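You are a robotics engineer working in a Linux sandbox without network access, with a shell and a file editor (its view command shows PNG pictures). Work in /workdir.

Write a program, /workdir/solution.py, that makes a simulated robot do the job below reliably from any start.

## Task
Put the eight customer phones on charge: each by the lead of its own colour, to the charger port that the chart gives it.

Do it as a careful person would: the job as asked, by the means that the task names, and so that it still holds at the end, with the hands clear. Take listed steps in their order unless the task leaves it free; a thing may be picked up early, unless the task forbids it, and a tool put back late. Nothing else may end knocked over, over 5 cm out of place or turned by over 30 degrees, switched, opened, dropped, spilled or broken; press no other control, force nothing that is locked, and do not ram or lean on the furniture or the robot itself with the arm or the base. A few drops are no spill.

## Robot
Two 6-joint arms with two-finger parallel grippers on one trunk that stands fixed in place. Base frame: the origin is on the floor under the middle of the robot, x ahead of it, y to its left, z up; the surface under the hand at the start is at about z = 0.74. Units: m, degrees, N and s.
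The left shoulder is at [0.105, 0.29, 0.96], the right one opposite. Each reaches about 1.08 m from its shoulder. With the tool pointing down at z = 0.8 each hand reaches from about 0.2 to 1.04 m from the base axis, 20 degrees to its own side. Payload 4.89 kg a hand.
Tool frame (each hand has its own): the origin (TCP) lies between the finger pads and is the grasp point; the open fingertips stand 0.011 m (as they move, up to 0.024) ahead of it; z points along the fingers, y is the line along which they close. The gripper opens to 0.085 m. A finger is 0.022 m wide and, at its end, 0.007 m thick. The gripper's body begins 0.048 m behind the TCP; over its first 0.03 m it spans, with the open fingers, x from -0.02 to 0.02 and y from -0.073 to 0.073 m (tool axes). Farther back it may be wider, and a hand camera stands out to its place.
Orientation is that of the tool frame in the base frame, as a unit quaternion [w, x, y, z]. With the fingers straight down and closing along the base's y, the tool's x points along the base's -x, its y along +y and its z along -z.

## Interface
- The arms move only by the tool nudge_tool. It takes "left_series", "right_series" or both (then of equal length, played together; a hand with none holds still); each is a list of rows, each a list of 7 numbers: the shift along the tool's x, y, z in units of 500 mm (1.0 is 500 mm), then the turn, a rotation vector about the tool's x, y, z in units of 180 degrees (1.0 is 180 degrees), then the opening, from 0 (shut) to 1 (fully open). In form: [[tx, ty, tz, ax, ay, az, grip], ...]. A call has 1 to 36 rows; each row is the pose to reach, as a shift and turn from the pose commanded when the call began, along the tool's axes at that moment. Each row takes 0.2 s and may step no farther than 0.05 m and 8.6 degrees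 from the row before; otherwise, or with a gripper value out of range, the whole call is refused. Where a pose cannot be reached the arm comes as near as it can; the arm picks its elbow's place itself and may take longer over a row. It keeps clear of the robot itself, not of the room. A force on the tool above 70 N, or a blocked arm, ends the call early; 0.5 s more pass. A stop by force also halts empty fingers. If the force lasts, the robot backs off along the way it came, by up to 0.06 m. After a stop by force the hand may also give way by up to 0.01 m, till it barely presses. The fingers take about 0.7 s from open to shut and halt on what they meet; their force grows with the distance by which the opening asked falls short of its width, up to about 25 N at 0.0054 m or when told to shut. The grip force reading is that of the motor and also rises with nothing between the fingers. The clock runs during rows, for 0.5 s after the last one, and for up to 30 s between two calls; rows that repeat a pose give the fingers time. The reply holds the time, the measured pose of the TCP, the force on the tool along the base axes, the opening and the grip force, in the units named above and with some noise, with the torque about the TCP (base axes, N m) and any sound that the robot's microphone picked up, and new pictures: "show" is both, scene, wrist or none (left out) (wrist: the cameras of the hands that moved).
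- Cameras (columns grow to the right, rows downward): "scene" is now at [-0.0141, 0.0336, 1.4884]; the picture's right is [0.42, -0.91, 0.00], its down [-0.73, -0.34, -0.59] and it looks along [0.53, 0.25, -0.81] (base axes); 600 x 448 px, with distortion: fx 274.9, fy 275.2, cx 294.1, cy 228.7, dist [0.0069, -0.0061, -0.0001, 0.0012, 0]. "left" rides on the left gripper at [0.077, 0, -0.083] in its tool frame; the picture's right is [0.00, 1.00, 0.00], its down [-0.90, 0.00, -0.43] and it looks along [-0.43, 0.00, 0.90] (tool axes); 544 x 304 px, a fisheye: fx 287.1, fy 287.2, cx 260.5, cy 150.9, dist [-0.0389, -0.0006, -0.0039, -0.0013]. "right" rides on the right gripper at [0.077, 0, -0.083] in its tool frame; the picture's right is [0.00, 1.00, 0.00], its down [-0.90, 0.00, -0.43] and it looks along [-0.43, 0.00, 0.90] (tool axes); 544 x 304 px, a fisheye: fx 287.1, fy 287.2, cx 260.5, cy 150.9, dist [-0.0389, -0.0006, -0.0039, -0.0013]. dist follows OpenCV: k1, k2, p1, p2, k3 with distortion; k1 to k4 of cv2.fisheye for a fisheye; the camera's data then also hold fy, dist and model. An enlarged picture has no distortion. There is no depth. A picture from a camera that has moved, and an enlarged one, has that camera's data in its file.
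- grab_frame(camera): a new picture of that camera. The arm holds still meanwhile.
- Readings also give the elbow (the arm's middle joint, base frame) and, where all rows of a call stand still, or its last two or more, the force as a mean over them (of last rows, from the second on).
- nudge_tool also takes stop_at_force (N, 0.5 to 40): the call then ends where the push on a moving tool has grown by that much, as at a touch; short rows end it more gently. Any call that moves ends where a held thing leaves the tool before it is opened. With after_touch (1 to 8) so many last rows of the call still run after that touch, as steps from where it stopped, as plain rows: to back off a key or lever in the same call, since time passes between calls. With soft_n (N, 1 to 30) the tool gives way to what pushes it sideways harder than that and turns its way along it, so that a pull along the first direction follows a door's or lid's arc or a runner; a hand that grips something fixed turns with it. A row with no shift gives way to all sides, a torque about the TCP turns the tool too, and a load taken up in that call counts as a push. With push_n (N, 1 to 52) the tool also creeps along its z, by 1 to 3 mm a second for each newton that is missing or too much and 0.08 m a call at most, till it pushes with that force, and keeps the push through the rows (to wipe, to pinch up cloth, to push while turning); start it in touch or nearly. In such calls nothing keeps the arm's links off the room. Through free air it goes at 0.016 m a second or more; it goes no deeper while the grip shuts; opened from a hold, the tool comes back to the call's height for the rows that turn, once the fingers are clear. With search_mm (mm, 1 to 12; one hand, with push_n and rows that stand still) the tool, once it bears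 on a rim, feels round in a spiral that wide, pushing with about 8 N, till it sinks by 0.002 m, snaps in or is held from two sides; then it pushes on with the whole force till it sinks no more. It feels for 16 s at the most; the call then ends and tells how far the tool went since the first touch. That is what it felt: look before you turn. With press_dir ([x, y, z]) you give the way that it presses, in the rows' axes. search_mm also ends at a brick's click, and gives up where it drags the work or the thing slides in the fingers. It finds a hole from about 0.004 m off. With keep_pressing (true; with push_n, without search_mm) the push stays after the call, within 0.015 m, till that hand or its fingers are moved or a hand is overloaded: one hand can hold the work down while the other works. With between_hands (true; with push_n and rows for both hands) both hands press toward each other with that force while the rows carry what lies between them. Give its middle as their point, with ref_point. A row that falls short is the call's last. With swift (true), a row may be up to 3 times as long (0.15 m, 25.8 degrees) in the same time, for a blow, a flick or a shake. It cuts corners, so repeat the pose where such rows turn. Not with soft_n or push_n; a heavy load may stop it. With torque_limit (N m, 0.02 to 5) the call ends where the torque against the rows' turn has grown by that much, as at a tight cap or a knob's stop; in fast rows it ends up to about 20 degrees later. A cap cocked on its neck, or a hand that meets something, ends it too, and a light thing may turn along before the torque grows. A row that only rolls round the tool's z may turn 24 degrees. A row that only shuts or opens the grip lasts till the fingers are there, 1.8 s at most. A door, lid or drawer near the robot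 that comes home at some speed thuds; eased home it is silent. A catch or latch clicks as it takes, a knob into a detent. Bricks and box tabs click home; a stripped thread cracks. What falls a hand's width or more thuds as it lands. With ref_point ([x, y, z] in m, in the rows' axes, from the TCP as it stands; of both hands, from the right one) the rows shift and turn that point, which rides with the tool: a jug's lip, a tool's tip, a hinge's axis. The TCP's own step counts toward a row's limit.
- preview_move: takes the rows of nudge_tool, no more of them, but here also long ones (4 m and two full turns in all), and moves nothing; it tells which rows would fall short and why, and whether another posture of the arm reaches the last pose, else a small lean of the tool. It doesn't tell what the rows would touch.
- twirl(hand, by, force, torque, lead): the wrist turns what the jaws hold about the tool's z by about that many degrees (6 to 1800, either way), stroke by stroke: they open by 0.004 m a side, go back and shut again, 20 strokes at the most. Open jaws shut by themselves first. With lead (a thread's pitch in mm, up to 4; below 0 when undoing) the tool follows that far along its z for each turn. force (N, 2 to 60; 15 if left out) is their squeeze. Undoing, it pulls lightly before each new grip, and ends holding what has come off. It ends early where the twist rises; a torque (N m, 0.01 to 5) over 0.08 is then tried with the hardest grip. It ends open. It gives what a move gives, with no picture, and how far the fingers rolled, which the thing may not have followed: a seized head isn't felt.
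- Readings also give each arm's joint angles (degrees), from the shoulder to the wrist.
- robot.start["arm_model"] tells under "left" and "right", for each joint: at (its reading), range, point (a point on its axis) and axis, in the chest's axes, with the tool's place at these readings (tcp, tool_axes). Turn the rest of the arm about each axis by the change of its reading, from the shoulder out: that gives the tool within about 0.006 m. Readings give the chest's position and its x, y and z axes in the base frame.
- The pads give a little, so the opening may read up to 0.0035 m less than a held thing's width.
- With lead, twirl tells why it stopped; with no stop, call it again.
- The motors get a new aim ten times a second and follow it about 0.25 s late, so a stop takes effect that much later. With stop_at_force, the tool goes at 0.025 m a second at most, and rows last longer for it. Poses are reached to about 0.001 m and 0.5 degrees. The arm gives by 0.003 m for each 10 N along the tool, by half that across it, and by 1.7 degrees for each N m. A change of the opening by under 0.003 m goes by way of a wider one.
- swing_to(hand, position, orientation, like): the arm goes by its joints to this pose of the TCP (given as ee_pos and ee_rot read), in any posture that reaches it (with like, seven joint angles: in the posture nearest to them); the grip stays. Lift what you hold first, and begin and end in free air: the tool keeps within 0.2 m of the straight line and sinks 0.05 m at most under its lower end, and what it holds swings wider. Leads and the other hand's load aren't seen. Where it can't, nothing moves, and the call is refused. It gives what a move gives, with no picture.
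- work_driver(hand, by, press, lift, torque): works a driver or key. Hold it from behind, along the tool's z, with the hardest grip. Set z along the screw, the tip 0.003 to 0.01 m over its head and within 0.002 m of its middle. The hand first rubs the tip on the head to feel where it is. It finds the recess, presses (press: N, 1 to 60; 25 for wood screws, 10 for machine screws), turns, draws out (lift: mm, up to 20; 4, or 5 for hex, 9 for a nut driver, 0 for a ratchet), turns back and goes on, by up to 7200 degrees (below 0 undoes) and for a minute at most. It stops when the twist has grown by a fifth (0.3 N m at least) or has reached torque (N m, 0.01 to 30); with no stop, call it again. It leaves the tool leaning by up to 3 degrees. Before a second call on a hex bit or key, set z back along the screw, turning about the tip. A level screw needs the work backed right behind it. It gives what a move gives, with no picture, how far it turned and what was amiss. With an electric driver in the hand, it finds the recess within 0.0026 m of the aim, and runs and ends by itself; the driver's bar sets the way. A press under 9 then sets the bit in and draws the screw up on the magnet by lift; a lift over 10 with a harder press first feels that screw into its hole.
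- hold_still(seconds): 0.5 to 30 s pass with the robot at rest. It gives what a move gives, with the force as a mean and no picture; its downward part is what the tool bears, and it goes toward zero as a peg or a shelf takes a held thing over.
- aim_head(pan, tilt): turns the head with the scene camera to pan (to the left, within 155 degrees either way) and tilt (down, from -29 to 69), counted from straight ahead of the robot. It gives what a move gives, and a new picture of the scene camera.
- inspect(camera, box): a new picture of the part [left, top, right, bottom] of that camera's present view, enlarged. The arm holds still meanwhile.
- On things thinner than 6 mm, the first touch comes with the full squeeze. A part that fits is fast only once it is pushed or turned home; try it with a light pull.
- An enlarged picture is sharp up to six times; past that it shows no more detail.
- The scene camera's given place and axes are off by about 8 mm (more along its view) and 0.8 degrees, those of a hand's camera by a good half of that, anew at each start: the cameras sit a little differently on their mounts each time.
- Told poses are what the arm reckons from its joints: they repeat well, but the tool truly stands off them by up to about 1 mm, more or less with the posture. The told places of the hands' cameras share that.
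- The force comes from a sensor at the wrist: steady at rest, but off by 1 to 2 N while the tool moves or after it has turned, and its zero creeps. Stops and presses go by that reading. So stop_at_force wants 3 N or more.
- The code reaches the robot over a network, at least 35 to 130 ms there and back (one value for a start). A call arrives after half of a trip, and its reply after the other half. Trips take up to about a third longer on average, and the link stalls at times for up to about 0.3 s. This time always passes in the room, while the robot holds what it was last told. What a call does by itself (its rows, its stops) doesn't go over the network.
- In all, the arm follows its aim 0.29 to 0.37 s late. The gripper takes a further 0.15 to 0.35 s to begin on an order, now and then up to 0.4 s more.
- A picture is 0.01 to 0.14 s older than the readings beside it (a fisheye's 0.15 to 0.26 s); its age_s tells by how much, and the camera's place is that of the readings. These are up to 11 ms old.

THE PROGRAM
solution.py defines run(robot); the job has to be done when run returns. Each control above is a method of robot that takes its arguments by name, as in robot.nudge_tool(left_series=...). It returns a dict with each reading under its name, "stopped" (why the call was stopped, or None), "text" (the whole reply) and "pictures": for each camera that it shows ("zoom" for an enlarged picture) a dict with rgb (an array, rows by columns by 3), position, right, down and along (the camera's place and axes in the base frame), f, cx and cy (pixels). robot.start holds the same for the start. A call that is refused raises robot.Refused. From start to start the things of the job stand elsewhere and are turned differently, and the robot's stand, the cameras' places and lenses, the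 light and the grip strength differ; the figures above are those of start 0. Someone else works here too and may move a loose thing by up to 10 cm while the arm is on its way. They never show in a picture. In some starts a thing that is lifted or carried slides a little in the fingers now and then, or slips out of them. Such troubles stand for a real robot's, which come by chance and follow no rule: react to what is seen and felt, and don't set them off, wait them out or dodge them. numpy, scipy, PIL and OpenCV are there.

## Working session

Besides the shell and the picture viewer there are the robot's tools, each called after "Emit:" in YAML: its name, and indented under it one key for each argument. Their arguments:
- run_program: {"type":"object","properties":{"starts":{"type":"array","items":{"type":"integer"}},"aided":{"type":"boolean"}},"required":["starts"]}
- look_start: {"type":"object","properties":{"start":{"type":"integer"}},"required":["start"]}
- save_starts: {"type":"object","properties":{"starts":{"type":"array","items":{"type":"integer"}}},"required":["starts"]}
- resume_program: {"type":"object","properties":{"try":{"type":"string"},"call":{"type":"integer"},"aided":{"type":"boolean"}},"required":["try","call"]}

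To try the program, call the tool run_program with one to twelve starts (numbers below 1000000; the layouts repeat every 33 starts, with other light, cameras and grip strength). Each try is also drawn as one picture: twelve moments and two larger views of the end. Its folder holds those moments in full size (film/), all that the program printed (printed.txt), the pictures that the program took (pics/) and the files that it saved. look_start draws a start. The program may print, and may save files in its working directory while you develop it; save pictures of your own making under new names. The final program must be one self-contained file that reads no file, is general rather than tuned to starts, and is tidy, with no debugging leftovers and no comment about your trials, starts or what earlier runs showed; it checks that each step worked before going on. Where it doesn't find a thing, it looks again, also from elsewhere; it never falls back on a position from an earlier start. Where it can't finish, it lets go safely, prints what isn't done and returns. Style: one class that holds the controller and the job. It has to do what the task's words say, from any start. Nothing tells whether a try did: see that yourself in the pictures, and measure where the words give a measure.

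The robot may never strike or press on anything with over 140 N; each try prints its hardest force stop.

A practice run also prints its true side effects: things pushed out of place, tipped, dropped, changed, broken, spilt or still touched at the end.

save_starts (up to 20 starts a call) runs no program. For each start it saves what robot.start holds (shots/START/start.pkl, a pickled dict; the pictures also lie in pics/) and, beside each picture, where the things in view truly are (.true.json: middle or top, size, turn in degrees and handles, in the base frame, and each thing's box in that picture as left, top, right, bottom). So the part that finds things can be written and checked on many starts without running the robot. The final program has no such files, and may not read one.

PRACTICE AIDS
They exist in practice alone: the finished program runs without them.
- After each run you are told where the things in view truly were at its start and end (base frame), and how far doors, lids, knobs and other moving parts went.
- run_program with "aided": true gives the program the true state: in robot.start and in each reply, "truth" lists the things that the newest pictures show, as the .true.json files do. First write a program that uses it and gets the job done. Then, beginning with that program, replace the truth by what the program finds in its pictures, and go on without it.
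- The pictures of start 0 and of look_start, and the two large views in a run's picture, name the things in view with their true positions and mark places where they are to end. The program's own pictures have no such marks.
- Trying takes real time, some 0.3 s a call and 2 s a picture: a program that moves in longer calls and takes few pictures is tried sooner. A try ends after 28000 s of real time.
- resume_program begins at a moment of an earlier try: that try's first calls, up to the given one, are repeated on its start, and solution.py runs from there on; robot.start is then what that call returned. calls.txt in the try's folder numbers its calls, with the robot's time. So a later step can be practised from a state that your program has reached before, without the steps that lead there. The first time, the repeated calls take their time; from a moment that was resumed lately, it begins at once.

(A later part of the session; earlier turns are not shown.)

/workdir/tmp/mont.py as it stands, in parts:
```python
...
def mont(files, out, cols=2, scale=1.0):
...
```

View /workdir/tmp/a.png

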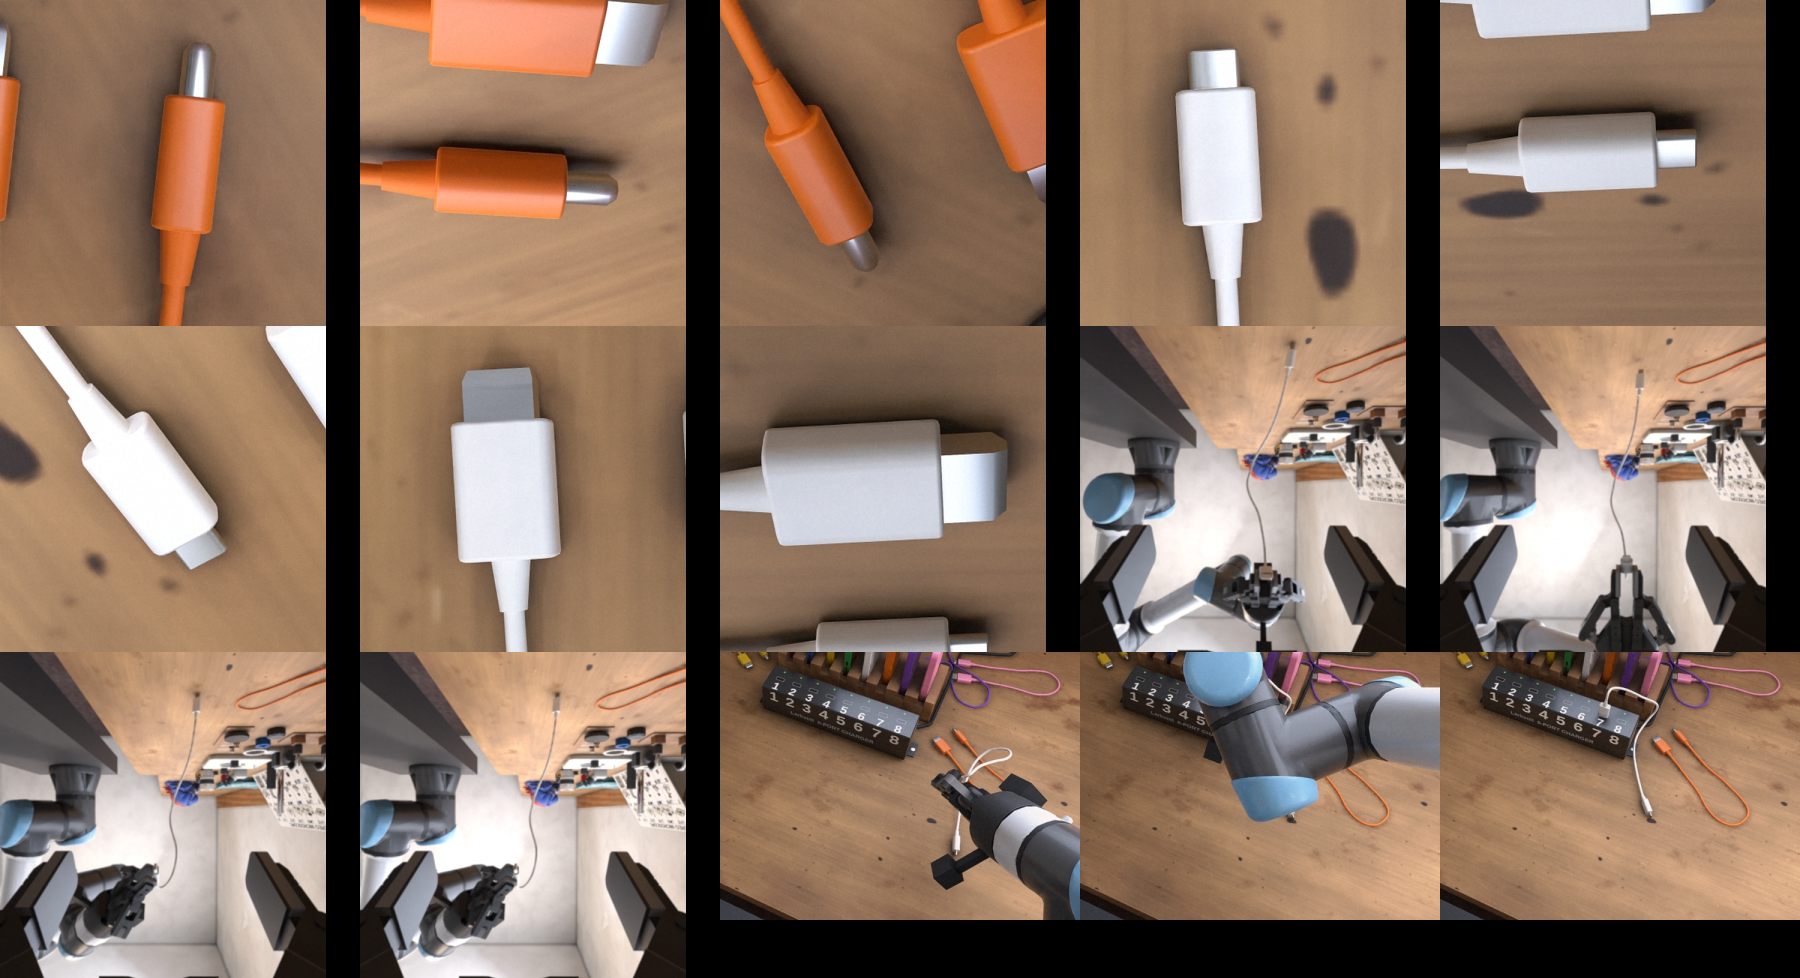

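```bash
mkdir -p /workdir/src; cd /workdir; cat > src/a_geom.py <<'E'
"""Puts eight phones on charge, each by its own lead, to the port that the chart names."""
from itertools import product
from types import SimpleNamespace as Record

import cv2
import numpy as np
from scipy import ndimage
from scipy.optimize import least_squares, linear_sum_assignment
from scipy.spatial import cKDTree
from scipy.spatial.transform import Rotation

HANDS = ("left", "right")
UP = np.array([0.0, 0.0, 1.0])
MM = 0.001

# The charging station in its own frame: the origin is on the desk under the middle of the
# row of ports, x runs toward the rack, y to the left. Boxes are (x0, x1, y0, y1, z0, z1).
DESK_HEIGHT = 0.74
PORTS = np.array([[0.0, 0.105 - 0.030 * i, 0.062] for i in range(8)])
LAMPS = PORTS + [0.017, 0.0, -0.0004]
SLOTS = np.array([[0.110, 0.119 - 0.034 * i, 0.0] for i in range(8)])
CHARGER = (-0.026, 0.026, -0.128, 0.128, 0.0, 0.062)
RACK = (0.063, 0.157, -0.146, 0.146, 0.0, 0.050)
CHART = (0.305, 0.6, -0.22, 0.22, 0.0, 0.42)
FURNITURE = (
    (-2.0, 2.0, 0.378, 2.0, -1.0, 2.0),         # side wall
    (0.41, 2.0, -2.0, 2.0, -1.0, 2.0),          # back wall with its socket
    (-0.08, 0.5, -0.56, -0.42, 0.0, 0.11),      # someone else's small parts
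    (-0.08, 0.5, -2.0, -0.55, 0.0, 0.36),       # someone else's tall parts
    (-0.012, 0.012, -0.144, 0.144, 0.0, 0.008),  # the charger's lugs
    CHART, CHARGER, RACK)

# Plugs in their own frame: the origin is the middle of the body's front face, x runs toward
# the metal tip, y along the wide side.
PLUGS = {
    "usb": Record(length=23 * MM, width=17 * MM, thick=9 * MM, round=1.8 * MM,
                  tip=(9 * MM, 12 * MM, 4.5 * MM, 0.2 * MM)),
    "flat": Record(length=20 * MM, width=12.6 * MM, thick=7.6 * MM, round=2.0 * MM,
                   tip=(6.5 * MM, 8.3 * MM, 2.6 * MM, 1.0 * MM)),
    "barrel": Record(length=22 * MM, width=10 * MM, thick=10 * MM, round=5 * MM,
                     tip=(9 * MM, 5.5 * MM, 5.5 * MM, 2.75 * MM)),
}
SLEEVE = Record(length=9 * MM, wide=3.2 * MM, narrow=2.3 * MM)
CABLE_RADIUS = 1.8 * MM

# For each colour: its look beside WOOD, its phone's plug, height and half width.
WOOD = (160, 122, 86)
COLOURS = {
    "red": Record(rgb=(205, 58, 52), plug="flat", height=0.1405, half=0.036),
    "blue": Record(rgb=(58, 100, 195), plug="flat", height=0.1445, half=0.036),
    "yellow": Record(rgb=(215, 180, 48), plug="barrel", height=0.1225, half=0.026),
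    "green": Record(rgb=(55, 145, 72), plug="flat", height=0.1405, half=0.036),
    "white": Record(rgb=(225, 222, 220), plug="flat", height=0.1445, half=0.036),
    "orange": Record(rgb=(222, 118, 52), plug="barrel", height=0.1225, half=0.026),
    "purple": Record(rgb=(125, 70, 172), plug="flat", height=0.1405, half=0.036),
    "pink": Record(rgb=(232, 145, 180), plug="flat", height=0.1445, half=0.036),
}

# The right arm; the left one is its mirror image.
ARM_BASE = np.array([0.06, -0.42, 0.96])
UPPER_ARM, FOREARM, WRIST_SIDE, WRIST_AHEAD, TOOL_LENGTH = 0.425, 0.392, 0.134, 0.1, 0.2421
JOINT_LOW = np.radians([-165, -90, 9, -60, 18, -171])
JOINT_HIGH = np.radians([165, 108, 158, 268, 162, 171])
MIRROR = np.diag([1.0, -1.0, 1.0])
FINGERS_DOWN = np.diag([-1.0, 1.0, -1.0])
FULL_OPENING = 0.085
FINGER_TIP, FINGER_HALF = 0.0227, 0.011


# ---------------------------------------------------------------- geometry and kinematics

def unit(v):
    return v / np.linalg.norm(v, axis=-1, keepdims=True)


def spin(axis, angle):
    """Rotation matrices about a coordinate axis, by angles in radians."""
    angle = np.asarray(angle, float)
    i, j = (axis + 1) % 3, (axis + 2) % 3
    rot = np.zeros(angle.shape + (3, 3))
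    rot[..., axis, axis] = 1
    rot[..., i, i] = rot[..., j, j] = np.cos(angle)
    rot[..., j, i] = np.sin(angle)
    rot[..., i, j] = -np.sin(angle)
    return rot


def turned(yaw=0.0, pitch=0.0, roll=0.0):
    return spin(2, np.radians(yaw)) @ spin(1, np.radians(pitch)) @ spin(0, np.radians(roll))


def pose(place=(0, 0, 0), rot=np.eye(3)):
    place, rot = np.asarray(place, float), np.asarray(rot, float)
    frame = np.zeros(np.broadcast_shapes(place.shape[:-1], rot.shape[:-2]) + (4, 4))
    frame[..., :3, :3], frame[..., :3, 3], frame[..., 3, 3] = rot, place, 1
    return frame


def twist(six):
    """The pose given by a shift and a rotation vector."""
    six = np.asarray(six, float)
    return pose(six[..., :3], Rotation.from_rotvec(six[..., 3:]).as_matrix())


def shifted(frame, by):
    return pose(by) @ frame


def into(frame, points):
    """Outer points in the frame's own coordinates."""
    return (np.asarray(points) - frame[:3, 3]) @ frame[:3, :3]


def out_of(frame, points):
    return np.asarray(points) @ frame[:3, :3].T + frame[:3, 3]


def apart(a, b):
    """The distance and the angle (degrees) between two poses."""
    turn = Rotation.from_matrix(a[:3, :3].T @ b[:3, :3]).magnitude()
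    return np.linalg.norm(a[:3, 3] - b[:3, 3]), np.degrees(turn)


def straight(a, b, step=0.01, step_angle=2.0):
    """Poses along the straight way from a to b, without a."""
    distance, angle = apart(a, b)
    count = int(np.ceil(max(distance / step, angle / step_angle, 1)))
    share = np.arange(1, count + 1)[:, None] / count
    turn = Rotation.from_matrix(a[:3, :3].T @ b[:3, :3]).as_rotvec()
    return pose(a[:3, 3] + share * (b[:3, 3] - a[:3, 3]),
                a[:3, :3] @ Rotation.from_rotvec(share * turn).as_matrix())


def forward(hand, joints):
    q1, q2, q3, q4, q5, q6 = np.moveaxis(joints, -1, 0)
    nod = q2 + q3 - q4
    wrist = np.stack([
        UPPER_ARM * np.sin(q2) + FOREARM * np.sin(q2 + q3) + WRIST_AHEAD * np.cos(nod),
        np.full_like(q1, WRIST_SIDE),
        UPPER_ARM * np.cos(q2) + FOREARM * np.cos(q2 + q3) - WRIST_AHEAD * np.sin(nod)], -1)
    rot = spin(2, q1) @ spin(1, nod) @ spin(0, np.pi / 2 - q5) @ FINGERS_DOWN @ spin(2, q6)
    place = ARM_BASE + (spin(2, q1) @ wrist[..., None])[..., 0] + TOOL_LENGTH * rot[..., 2]
    return pose(place @ MIRROR, MIRROR @ rot @ MIRROR) if hand == "left" else pose(place, rot)


def inverse(hand, frames):
    """Joint angles for tool poses, elbow up and wrist unflipped; NaN where out of reach."""
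    place, rot = frames[..., :3, 3], frames[..., :3, :3]
    if hand == "left":
        place, rot = place @ MIRROR, MIRROR @ rot @ MIRROR
    x, y, z = np.moveaxis(place - TOOL_LENGTH * rot[..., 2] - ARM_BASE, -1, 0)
    with np.errstate(invalid="ignore"):
        q1 = np.arctan2(y, x) - np.arcsin(WRIST_SIDE / np.hypot(x, y))
        rot = spin(2, -q1) @ rot
        lean, nod = np.arcsin(rot[..., 1, 2]), np.arctan2(-rot[..., 0, 2], -rot[..., 2, 2])
        roll = FINGERS_DOWN @ spin(0, -lean) @ spin(1, -nod) @ rot
        out = np.sqrt(x * x + y * y - WRIST_SIDE ** 2) - WRIST_AHEAD * np.cos(nod)
        up = z + WRIST_AHEAD * np.sin(nod)
        q3 = np.arccos((out ** 2 + up ** 2 - UPPER_ARM ** 2 - FOREARM ** 2)
                       / (2 * UPPER_ARM * FOREARM))
        q2 = (np.arctan2(out, up)
              - np.arctan2(FOREARM * np.sin(q3), UPPER_ARM + FOREARM * np.cos(q3)))
        joints = np.stack([q1, q2, q3, q2 + q3 - nod, np.pi / 2 - lean,
                           np.arctan2(roll[..., 1, 0], roll[..., 0, 0])], -1)
        joints[~((joints > JOINT_LOW) & (joints < JOINT_HIGH)).all(-1)] = np.nan
    return joints


def tool_balls(opening):
    """Balls (x, y, z, radius) that cover the gripper and its camera; 12 for the pads first."""
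    half = opening / 2
    balls = [(x, side * (half + 0.0035), z, 0.0045)
             for x, side, z in product((-0.007, 0.007), (-1, 1), (0.0185, 0.004, -0.010))]
    for side in (-1, 1):
        balls += [(0, side * (half + 0.017), -0.026, 0.016),
                  (0, side * (0.040 + half / 3), -0.048, 0.019),
                  (0, side * 0.056, -0.068, 0.020), (0, side * 0.020, -0.060, 0.021),
                  (0, side * 0.022, -0.088, 0.028)]
    balls += [(0, 0, z, 0.041) for z in (-0.108, -0.135, -0.165, -0.195, -0.225)]
    balls += [(0, 0, -0.255, 0.050), (0.083, 0, -0.094, 0.020), (0.055, 0, -0.108, 0.012),
              (-0.042, 0, -0.085, 0.021), (-0.042, 0, -0.100, 0.021)]
    return np.array(balls)


def arm_balls(hand, joints):
    """Balls that cover the arm's links: 8 for the wrist first. Gives centres and radii."""
    q1, q2, q3, q4 = np.moveaxis(joints[..., :4], -1, 0)
    base = spin(2, q1)
    side = base[..., 1]
    upper, fore, ahead = ((base @ spin(1, q))[..., 2]
                          for q in (q2, q2 + q3, q2 + q3 - q4 + np.pi / 2))
    elbow = UPPER_ARM * upper + 0.007 * side
    wrist = elbow + FOREARM * fore
    balls = [(wrist + s * side, 0.044) for s in (-0.018, 0.02, 0.055, 0.09)]
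    balls += [(wrist + 0.127 * side + s * ahead, 0.044) for s in (-0.018, 0.02, 0.05, 0.08)]
    balls += [(elbow + s * fore, 0.044) for s in np.linspace(0.06, 0.35, 7)]
    balls += [(elbow + s * side, 0.062) for s in (0.015, 0.08, 0.145)]
    balls += [(0.138 * side + s * upper, 0.062) for s in np.linspace(0, 0.36, 6)]
    balls += [(0.07 * side, 0.065)] + [(0 * side - s * UP, 0.075) for s in (0, 0.07, 0.14)]
    centres = np.stack([centre for centre, _ in balls], -2) + ARM_BASE
    return centres @ MIRROR if hand == "left" else centres, np.array([r for _, r in balls])


def box_distance(points, boxes):
    """The distance from each point to the nearest of the boxes, negative inside."""
    boxes = np.asarray(boxes)
    gap = np.maximum(boxes[:, ::2] - points[..., None, :], points[..., None, :] - boxes[:, 1::2])
    return (np.linalg.norm(np.maximum(gap, 0), axis=-1) + np.minimum(gap.max(-1), 0)).min(-1)


def box_corners(box):
    return np.array(list(product(box[0:2], box[2:4], box[4:6])))


def grid(*axes):
    return np.stack(np.meshgrid(*axes, indexing="ij"), -1).reshape(-1, len(axes))


E
cat > src/b_vis.py <<'E'
# ---------------------------------------------------------------- pictures

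def project(view, points):
    local = into(view.frame, points)
    return view.centre + view.f * local[..., :2] / np.maximum(local[..., 2:], 0.005)


def on_level(view, pixels, height):
    """Where the rays through these pixels meet a level plane."""
    flat = (np.asarray(pixels, float) - view.centre) / view.f
    rays = np.concatenate([flat, np.ones_like(flat[..., :1])], -1) @ view.frame[:3, :3].T
    return view.frame[:3, 3] + rays * (height - view.frame[2, 3]) / np.minimum(rays[..., 2:], -0.01)


def sample(image, pixels, outside=0.0):
    """The image's values at pixel positions of any shape."""
    flat = np.asarray(pixels, np.float32).reshape(-1, 2)
    padded = np.resize(flat, (-(-len(flat) // 512), 512, 2))
    values = cv2.remap(image, padded, None, cv2.INTER_LINEAR, borderValue=(outside,) * 4)
    return values.reshape(-1, *image.shape[2:])[:len(flat)].reshape(
        np.shape(pixels)[:-1] + image.shape[2:])


def in_picture(view, pixels, margin=2):
    size = np.array(view.rgb.shape[1::-1])
    return ((pixels > margin) & (pixels < size - 1 - margin)).all(-1)


def tint(rgb):
    """Logarithmic colour: red against green, blue against green, and brightness."""
    log = np.log(np.asarray(rgb, np.float32) + 8)
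    return np.stack([log[..., 0] - log[..., 1], log[..., 2] - log[..., 1], log.mean(-1)], -1)


def find_station(view):
    """The station's rough pose: a grey box on bare wood with a row of gaudy phones behind."""
    colours = tint(cv2.GaussianBlur(view.rgb, (0, 0), 1.0))
    desk = project(view, grid(np.linspace(0.4, 0.6, 20), np.linspace(-0.3, 0.5, 40), [DESK_HEIGHT]))
    off = colours - np.median(sample(colours, desk[in_picture(view, desk)]), 0)
    unlike_wood = np.linalg.norm(off[..., :2], axis=-1)
    unlike_grey = np.linalg.norm(off[..., :2] + tint(WOOD)[:2], axis=-1)
    along = np.linspace(-0.12, 0.12, 25)
    features = (
        (np.clip(-off[..., 2] / 0.6, 0, 1), grid([-0.026], along, [0.008, 0.025, 0.055])),
        (np.clip((unlike_wood - unlike_grey) / 0.2, 0, 1), grid([-0.015, 0.015], along, [0.062])),
        (np.clip(np.minimum(unlike_wood, unlike_grey) / 0.4, 0, 1),
         grid([0.078, 0.11], along, [0.12, 0.14])),
        (np.clip(1 - unlike_wood / 0.3, 0, 1), grid([-0.045, -0.06], along, [0.0])),
        (np.clip(1 - unlike_wood / 0.3, 0, 1), grid([-0.026], [-0.15, 0.145], [0.02, 0.04, 0.06])))
    places = grid(np.arange(0.35, 0.9, 0.005), np.arange(-0.2, 0.55, 0.005), [DESK_HEIGHT])
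    best, found = 0.0, None
    for yaw in range(-12, 13, 3):
        score = sum(sample(image.astype(np.float32),
                           project(view, places[:, None] + points @ turned(yaw).T)).mean(1)
                    for image, points in features) / len(features)
        if score.max() > best:
            best, found = score.max(), pose(places[score.argmax()], turned(yaw))
    return found, best


def find_lamps(view, height):
    """The pixels of all small bright green dots."""
    size = view.f * 0.0028 / np.linalg.norm(
        on_level(view, np.array(view.rgb.shape[1::-1]) / 2, height) - view.frame[:3, 3])
    reach = int(max(5, size * 1.2))
    smooth = cv2.GaussianBlur(view.rgb, (0, 0), reach / 5)
    green = smooth[..., 1] - (smooth[..., 0] + smooth[..., 2]) / 2
    kernel = np.ones((2 * reach + 1,) * 2, np.uint8)
    dots = cv2.morphologyEx(green, cv2.MORPH_TOPHAT, kernel)
    found = []
    for row, col in zip(*np.nonzero((dots == cv2.dilate(dots, kernel)) & (dots > 12) & (green > 8))):
        patch = dots[max(row - reach, 0):row + reach + 1, max(col - reach, 0):col + reach + 1]
        if patch.shape != kernel.shape:
            continue
        patch = np.clip(patch - 0.4 * dots[row, col], 0, None)
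        if not (patch[[0, -1]].any() or patch[:, [0, -1]].any()):
            found.append(np.array(ndimage.center_of_mass(patch))[::-1] + [col - reach, row - reach])
    return np.array(found).reshape(-1, 2)


def match_lamp_row(view, pixels, rough):
    """The station's pose from a picture that shows all eight lamps, or None."""
    points = on_level(view, pixels, rough[2, 3] + LAMPS[0, 2])
    for first, last in product(points, points):
        row = first - last
        if abs(np.linalg.norm(row) - 0.21) < 0.012 and unit(row) @ rough[:3, 1] > 0.9:
            if cKDTree(points).query(np.linspace(first, last, 8))[0].max() < 0.003:
                rot = spin(2, np.arctan2(-row[0], row[1]))
                return pose((first + last) / 2 - rot @ LAMPS.mean(0), rot)
    return None


E
cat > tmp/t1.py <<'E'
exec(open('src/a_geom.py').read()+open('src/b_vis.py').read())
import pickle,sys,time
sys.path.insert(0,'tmp'); from mont import mont
def V(p): return Record(rgb=p['rgb'].astype(np.float32),f=p['f'],centre=np.array([p['cx'],p['cy']]),frame=pose(p['position'],np.array([p['right'],p['down'],p['along']]).T))
ims=[]
for s in range(12):
    v=V(pickle.load(open(f'runs/004_start{s}/s0.pkl','rb'))); t=time.time(); S,b=find_station(v); print(s,S[:3,3].round(3),np.degrees(S[1,0]).round(),round(b,2),round(time.time()-t,1))
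    im=v.rgb[...,::-1].astype(np.uint8).copy()
    for q in project(v,out_of(S,np.vstack([box_corners(CHARGER)]))): cv2.circle(im,tuple(int(x) for x in q),1,(0,0,255),-1)
    c=project(v,S[:3,3]).astype(int); ims.append(im[c[1]-60:c[1]+30,c[0]-75:c[0]+75])
mont(ims,'tmp/a.png',6,1.5)
# chart plane
z8=V(pickle.load(open('runs/003_start0/z8.pkl','rb'))); z9=V(pickle.load(open('runs/003_start0/z9.pkl','rb')))
S=pose([0.5277,0.2043,0.74],turned(0.14))
print(project(z8,out_of(S,SLOTS+[[0,0,c.height] for c in COLOURS.values()])).round())
px=np.array([(83,33),(471,105),(356,389),(35,301)],float); r=unit(np.c_[(px-z8.centre)/z8.f,np.ones(4)]@z8.frame[:3,:3].T)
def res(x):
    C=out_of(S,[[x[0]+x[4]*np.sin(x[5]),x[1]+x[3],x[2]+x[4]*np.cos(x[5])],[x[0]+x[4]*np.sin(x[5]),x[1]-x[3],x[2]+x[4]*np.cos(x[5])],[x[0],x[1]-x[3],x[2]],[x[0],x[1]+x[3],x[2]]])
    return np.r_[(project(z8,C)-px).ravel(),(x[0]-0.335)*1000]
o=least_squares(res,[.33,0,.05,.2,.3,.2]); x=o.x; print(x,o.fun.round(1))
n=S[:3,:3]@[np.cos(x[5]),0,-np.sin(x[5])]; O=out_of(S,x[:3])
for q in [(167,153),(155,205),(143,252),(132,297),(340,193),(322,246),(305,294),(288,340)]:
    d=z8.frame[:3,:3]@np.r_[(np.array(q)-z8.centre)/z8.f,1]; c=z8.frame[:3,3]; print(into(S,c+d*((O-c)@n)/(d@n)).round(3))
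print('feet',into(S,on_level(z8,[(62,346),(307,416)],0.74)).round(3))
E
python3 tmp/t1.py
```

```text
0 [0.525 0.19  0.74 ] 0.0 0.86 2.0
1 [0.695 0.25  0.74 ] 0.0 0.88 1.7
2 [0.625 0.195 0.74 ] 0.0 0.87 1.6
3 [0.68  0.175 0.74 ] -3.0 0.86 1.6
4 [0.515 0.3   0.74 ] 3.0 0.83 1.6
5 [0.51  0.305 0.74 ] 0.0 0.84 1.5
6 [0.645 0.245 0.74 ] 0.0 0.87 1.5
7 [0.6   0.295 0.74 ] 0.0 0.84 1.6
8 [0.675 0.285 0.74 ] 0.0 0.87 1.6
9 [0.58 0.24 0.74] -3.0 0.85 1.5
10 [0.52 0.27 0.74] 0.0 0.86 1.6
11 [0.57  0.195 0.74 ] 0.0 0.88 1.6
[[ 26. 364.]
 [ 55. 370.]
 [ 82. 394.]
 [112. 391.]
 [143. 397.]
 [170. 422.]
 [203. 419.]
 [236. 426.]]
[ 0.335      -0.01061123  0.04956768  0.2170885   0.31291738  0.40743286] [ 0.4 -1.6  0.2  1.6 -1.1  1.4  0.4 -1.8 -0. ]
[0.418 0.075 0.242]
[0.395 0.074 0.188]
[0.372 0.075 0.136]
[0.35  0.075 0.084]
[ 0.418 -0.131  0.241]
[ 0.395 -0.132  0.188]
[ 0.372 -0.132  0.136]
[ 0.35  -0.131  0.084]
feet [[ 0.317  0.157  0.   ]
 [ 0.322 -0.185  0.   ]]
```

View /workdir/tmp/a.png

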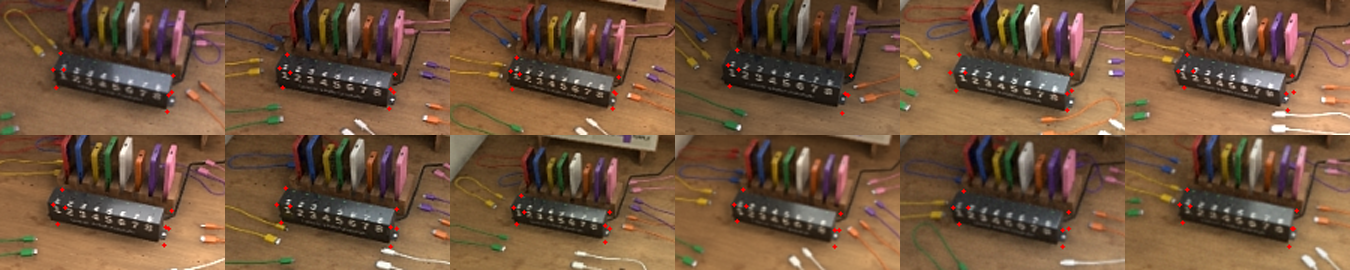

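```bash
cd /workdir; cat > src/c_plug.py <<'E'
def colour_table():
    """Sample tints, taken against the wood, with their labels: 0 for the background."""
    def light(rgb):
        return (np.array(rgb, float) / 255) ** 2.2

    wood, rows = light(WOOD), []
    for shade in (0.08, 0.15, 0.3, 0.5, 0.7, 1.0, 1.4):
        rows += [(0, shade * (light(rgb) + sheen)) for sheen in (0, 0.06)
                 for rgb in (WOOD, (160, 112, 76), (160, 124, 78), (138, 100, 76))]
    rows += [(0, light(np.array(cast) * grey)) for grey in (8, 20, 35, 55, 80, 105)
             for cast in ((1, 1, 1), (0.92, 1, 1.15), (1.15, 1, 0.88))]
    for label, colour in enumerate(COLOURS.values(), 1):
        rows += [(0, shade * (0.25 * light(colour.rgb) + 0.75 * wood)) for shade in (0.6, 1.0)]
        rows += [(label, shade * (share * light(colour.rgb) + (1 - share) * wood + sheen))
                 for shade, share, sheen in product((0.45, 0.7, 1, 1.4), (0.7, 1), (0, 0.05))]
    tints = tint(255 * np.array([value for _, value in rows]) ** (1 / 2.2)) - tint(WOOD)
    cells = grid(*[np.arange(-TINT_CELLS, TINT_CELLS) + 0.5] * 3) * TINT_STEP
    nearest = cKDTree(tints * [1, 1, 0.5]).query(cells * [1, 1, 0.5])[1]
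    return np.array([label for label, _ in rows], np.uint8)[nearest].reshape((2 * TINT_CELLS,) * 3)


TINT_CELLS, TINT_STEP = 40, np.array([0.04, 0.04, 0.06])


def label_colours(view, table, wood):
    """For each pixel the number of its lead colour, from 1, or 0."""
    tints = tint(cv2.GaussianBlur(view.rgb, (0, 0), 0.8))
    for reach in (0.3, 0.2, 0.15):
        like = np.linalg.norm(tints[..., :2] - wood[:2], axis=-1) < reach
        like &= tints[..., 2] > np.percentile(tints[..., 2], 75) - 0.7
        if like.mean() < 0.02:
            return np.zeros(like.shape, np.uint8)
        wood = np.median(tints[like], 0)
    small = cv2.resize(np.dstack([(tints - wood) * like[..., None], like]).astype(np.float32),
                       (32, 32), interpolation=cv2.INTER_AREA)
    small = cv2.GaussianBlur(small, (0, 0), 2.5)
    tints -= wood + cv2.resize(small[..., :3] / (small[..., 3:] + 0.01), like.shape[::-1])
    cells = np.clip(np.floor(tints / TINT_STEP) + TINT_CELLS, 0, 2 * TINT_CELLS - 1).astype(int)
    return cv2.medianBlur(table[cells[..., 0], cells[..., 1], cells[..., 2]], 3)


def ring(x, width, thick, corner):
    """Points round a rounded rectangle that stands across the plug at x."""
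    angle = np.radians(np.arange(0, 360, 90)[:, None] + np.linspace(0.01, 89.99, 7)).ravel()
    cos, sin = np.cos(angle), np.sin(angle)
    return np.stack([np.full_like(cos, x), np.sign(cos) * (width / 2 - corner) + corner * cos,
                     np.sign(sin) * (thick / 2 - corner) + corner * sin], -1)


def plug_parts(shape):
    """The corner points of the body, the sleeve, the first bit of cable and the metal tip."""
    def rod(*stations):
        return np.vstack([ring(x, 2 * r, 2 * r, r) for x, r in stations])

    bevel, end = 0.5 * MM, -shape.length - SLEEVE.length
    body = np.vstack([ring(x, shape.width - 2 * cut, shape.thick - 2 * cut, shape.round - cut)
                      for x, cut in ((0, bevel), (-bevel, 0),
                                     (bevel - shape.length, 0), (-shape.length, bevel))])
    return (body, rod((-shape.length, SLEEVE.wide), (end, SLEEVE.narrow)),
            rod((end + MM, 2 * CABLE_RADIUS), (end - 8 * MM, 2 * CABLE_RADIUS)),
            np.vstack([ring(x, *shape.tip[1:]) for x in (0, shape.tip[0])]))


def plug_outline(view, shape, frame):
    """Points of the plug (own frame) on its coloured outline, and outward normals in pixels."""
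    parts = plug_parts(shape)
    pixels = [project(view, out_of(frame, part)).astype(np.float32) for part in parts]
    hulls = [cv2.convexHull(part, returnPoints=False)[:, 0] for part in pixels]
    eye = into(frame, view.frame[:3, 3])
    per_mm = view.f * MM / np.linalg.norm(eye)
    points, normals = [], []
    for own, others in ((0, (1, 2, 3) if eye[0] > 0 else (1, 2)), (1, (0, 2))):
        loop = np.append(hulls[own], hulls[own][0])
        sides = np.diff(pixels[own][loop], axis=0)
        run = np.append(0, np.cumsum(np.linalg.norm(sides, axis=1)))
        marks = np.arange(0.01, run[-1], 0.7 * per_mm)
        spots = np.stack([np.interp(marks, run, c) for c in parts[own][loop].T], -1)
        free = np.array([all(cv2.pointPolygonTest(pixels[k][hulls[k]], tuple(p), True) < -0.4 * per_mm
                             for k in others) for p in project(view, out_of(frame, spots))])
        points.append(spots[free])
        normals.append(unit(sides[np.searchsorted(run, marks[free]) - 1][:, ::-1] * [1, -1]))
    return np.vstack(points), np.vstack(normals)


def plug_likeness(views, masks, shape, frames):
    """How well plug poses match the masks of its colour: 1 at best."""
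    score, rim = 0.0, 1.3 * MM
    place, axis = frames[:, :3, 3], frames[:, :3, 0]
    for view, mask in zip(views, masks):
        sight = unit(place - view.frame[:3, 3])
        across = unit(np.cross(axis, sight))

        def reach(way):
            return (abs((way * frames[:, :3, 1]).sum(1)) * (shape.width / 2 - shape.round)
                    + abs((way * frames[:, :3, 2]).sum(1)) * (shape.thick / 2 - shape.round)
                    + shape.round)

        half, slant = reach(across), np.minimum(abs((axis * sight).sum(1)), 0.9)
        end = (reach(np.cross(axis, across)) * slant + rim) / np.sqrt(1 - slant ** 2)
        rear, zero = -shape.length, 0 * half
        stations = np.linspace(-rim, rear + rim, 5)
        inner = [(x + zero, s * (half - rim)) for x in stations for s in (-1, 0, 1)]
        inner += [(rear - x * MM + zero, zero) for x in (3, 5, 7, 9, 11)]
        outer = [(x + zero, s * (half + rim)) for x in stations for s in (-1, 1)]
        outer += [(end + x * MM, s * half) for x in (0, 3) for s in (-0.6, 0, 0.6)]
        outer += [(rear - end - x * MM, s * (SLEEVE.wide + rim) + zero)
                  for x in (0, 4) for s in (-1, 1)]
        for sign, spots in ((1, inner), (-1, outer)):
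            points = np.array([place + x[:, None] * axis + y[:, None] * across for x, y in spots])
            score = score + sign * sample(mask, project(view, points)).mean(0)
    return score / len(views)


def search_plug(views, masks, shape, guess, spread, random):
    """The best matching pose near a guess; spread is along and about the plug's own axes."""
    middle = pose([-shape.length / 2, 0, 0])
    best = (guess @ middle)[None]
    for scale in (1.0, 0.7, 0.5, 0.35, 0.25, 0.17, 0.1, 0.05):
        tries = best[random.integers(len(best), size=900)]
        tries = np.vstack([best, tries @ twist(random.normal(size=(900, 6)) * spread * scale)])
        score = plug_likeness(views, masks, shape, tries @ np.linalg.inv(middle))
        best = tries[np.argsort(-score)[:25]]
    return best[0] @ np.linalg.inv(middle), score.max()


def edge_offsets(view, pixels, normals, reach):
    """For each outline point, how far out the nearest strong edge lies and how strong it is."""
    steps = np.arange(-reach - 2, reach + 2.1, 0.5)
    along = normals[:, ::-1] * [1, -1]
    lines = pixels[:, None] + steps[:, None] * normals[:, None]
    profile = sum(sample(view.rgb, lines + s * along[:, None]) for s in (-1.5, 0, 1.5)) / 3
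    slope = ndimage.gaussian_filter1d(profile, 1.8, axis=1, order=1)
    grey = slope.mean(-1, keepdims=True)
    strength = np.linalg.norm(grey + 2 * (slope - grey), axis=-1)
    peaks = (strength[:, 1:-1] >= strength[:, :-2]) & (strength[:, 1:-1] > strength[:, 2:])
    pick = 1 + (peaks * np.sqrt(strength[:, 1:-1]) * np.exp(-(steps[1:-1] / reach) ** 2)).argmax(1)
    before, at, after = (strength[np.arange(len(pick)), pick + k] for k in (-1, 0, 1))
    fine = np.clip((after - before) / np.maximum(2 * at - before - after, 1e-6) / 2, -1, 1)
    return steps[pick] + 0.5 * fine, at * peaks.any(1)


def fit_plug(views, shape, guess, spread, reaches=(1.5, 0.9, 0.5, 0.35)):
    """Draws the plug's outline onto the edges. Gives the pose and the share that lies on one."""
    middle = pose([-shape.length / 2, 0, 0])

    def placed(six):
        return guess @ middle @ twist(six * spread) @ np.linalg.inv(middle)

    def misses(six):
        frame = placed(six)
        return np.concatenate([((project(view, out_of(frame, points)) - edge) * normals).sum(1)
                               for view, points, edge, normals in seen])

    six = np.zeros(6)
    for reach in reaches:
        seen, weights, frame = [], [], placed(six)
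        for view in views:
            points, normals = plug_outline(view, shape, frame)
            pixels = project(view, out_of(frame, points))
            per_mm = view.f * MM / np.linalg.norm(frame[:3, 3] - view.frame[:3, 3])
            offset, strength = edge_offsets(view, pixels, normals, max(reach * per_mm, 2.0))
            seen.append((view, points, pixels + offset[:, None] * normals, normals / per_mm))
            weights.append(np.minimum(strength / 4, 1) * in_picture(view, pixels, reach * per_mm + 3))
        weights = np.concatenate(weights)
        for _ in range(4):
            miss = misses(six)
            slopes = np.stack([misses(six + 0.01 * e) - miss for e in np.eye(6)], 1) / 0.01
            trust = weights / (1 + (miss / (0.2 * reach)) ** 2) / 0.2 ** 2
            six -= np.linalg.solve((slopes.T * trust) @ slopes + np.eye(6),
                                   (slopes.T * trust) @ miss + six)
    return placed(six), np.mean((abs(misses(six)) < 0.2) & (weights > 0.3))


E
cat > tmp/dv.py <<'E'
import pickle,sys,time,glob
sys.path.insert(0,'/workdir/tmp'); from mont import mont
def V(p,x=np.zeros(6)): return Record(rgb=p['rgb'].astype(np.float32),f=p['f'],centre=np.array([p['cx'],p['cy']]),frame=pose(p['position'],np.array([p['right'],p['down'],p['along']]).T)@twist(x))
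PAL=np.array([(0,0,0)]+[c.rgb for c in COLOURS.values()],np.uint8)
def draw(v,shape,F,size=330):
    im=v.rgb[...,::-1].astype(np.uint8).copy(); P,_=plug_outline(v,shape,F); px=project(v,out_of(F,P)); c=project(v,out_of(F,[-0.011,0,0])); h=max(np.abs(px-c).max()*1.15,30); k=size/2/h
    im=cv2.warpAffine(im,np.array([[k,0,size/2-k*c[0]],[0,k,size/2-k*c[1]]]),(size,size),flags=cv2.INTER_CUBIC)
    for q in np.vstack([px,project(v,out_of(F,plug_parts(shape)[3][28::3]))]):
        u,w=np.round((q-c)*k+size/2).astype(int)
        if 0<=u<size and 0<=w<size: im[w,u]=(255,0,0) if im[w,u,0]<150 else (0,0,255)
    return im
E
cat > tmp/t2.py <<'E'
exec(''.join(open(f).read() for f in ['src/a_geom.py','src/b_vis.py','src/c_plug.py','tmp/dv.py']))
X=np.r_[np.array([3.908,0.046,1.531])/1000,np.radians([-0.0877,-0.1117,0.1144])]
L=lambda n,d='007':V(pickle.load(open(f'runs/{d}_start0/{n}.pkl','rb')),X)
t=time.time(); table=colour_table(); print(time.time()-t); rnd=np.random.default_rng(0); ims=[]
for nm,kind,lab,g in [('o','barrel',6,pose([.585,.02,.745],turned(55))),('w','flat',5,pose([.398,.03,.744],turned(85))),('u','usb',5,pose([.36,.03,.7445],turned(93)))]:
    vs=[L(nm+str(k)) for k in range(3)]; sh=PLUGS[kind]; t=time.time()
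    if nm=='u': vs+=[L('Aa'),L('Ab')]
    labs=[label_colours(v,table,tint(WOOD)) for v in vs]; ms=[cv2.GaussianBlur((l==lab).astype(np.float32),(0,0),7) for l in labs]; t1=time.time()
    sp=np.array([.004,.004,.004,.5,.2,.2])
    F,s=search_plug(vs,ms,sh,g,sp,rnd); t2=time.time(); F2,q=fit_plug(vs,sh,F,sp)
    e=lambda F:(F[:3,3].round(4),Rotation.from_matrix(F[:3,:3]).as_euler('ZYX',degrees=True).round(1))
    print(kind,e(F),round(s,2),e(F2),round(q,2),'t',np.diff([t,t1,t2,time.time()]).round(2))
    # dims
    keys=[(sh,'length'),(sh,'width'),(sh,'thick'),(sh,'round'),(SLEEVE,'wide'),(SLEEVE,'narrow')]
    def cost():
        G,_=fit_plug(vs,sh,F2,sp,(0.6,0.4)); c=[]
        for v in vs:
            P,N=plug_outline(v,sh,G); k=v.f*MM/np.linalg.norm(G[:3,3]-v.frame[:3,3]); o,_=edge_offsets(v,project(v,out_of(G,P)),N,0.6*k); c.append(np.minimum(abs(o/k),.4))
        return np.concatenate(c).mean(),G
    best,F2=cost()
    for st in (.4,.2,.1,.1):
        for o,k in keys:
            if kind=='barrel' and k in('thick','round'): continue
            for d in (st,-st):
                while 1:
                    old=dict(vars(o)); setattr(o,k,old[k]+d*MM)
                    if kind=='barrel': sh.thick=sh.width; sh.round=sh.width/2
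                    c,G=cost()
                    if c<best: best,F2=c,G
                    else: vars(o).update(old); break
    print(best.round(3),[round(getattr(o,k)*1000,2) for o,k in keys],e(F2))
    ims+=[draw(v,sh,F2) for v in vs[:3]]+[cv2.resize(PAL[labs[k]][...,::-1],(330,330)) for k in (0,2)]
mont(ims,'tmp/a.png',5,1)
E
python3 tmp/t2.py
```

```text
0.1648697853088379
barrel (array([0.5903, 0.0151, 0.7441]), array([52.9,  1.6,  7.6])) 0.9 (array([0.59  , 0.0148, 0.7442]), array([53.8,  0.3, -2. ])) 0.7 t [0.19 0.05 0.03]
0.13 [21.8, 10.4, 10.4, 5.2, 3.6, 2.3] (array([0.59  , 0.0147, 0.7447]), array([53.5, -0.7, -7.1]))
flat (array([0.3968, 0.0314, 0.7473]), array([93.8, -5.4, 34.6])) 0.75 (array([0.3971, 0.0315, 0.7467]), array([93.5, -5.9, 38.7])) 0.67 t [0.18 0.04 0.03]
0.091 [21.2, 13.0, 7.6, 2.0, 3.4, 2.3] (array([0.3971, 0.0321, 0.7459]), array([93.4, -0. , 43.8]))
usb (array([0.3595, 0.0356, 0.7419]), array([91.9, 17.3, 58.8])) 0.68 (array([0.36  , 0.0353, 0.742 ]), array([91. , 17.7, 55.7])) 0.38 t [0.3  0.08 0.05]
0.188 [22.2, 17.0, 9.0, 1.8, 3.4, 2.3] (array([0.3601, 0.0351, 0.742 ]), array([91. , 17.7, 55.6]))
```

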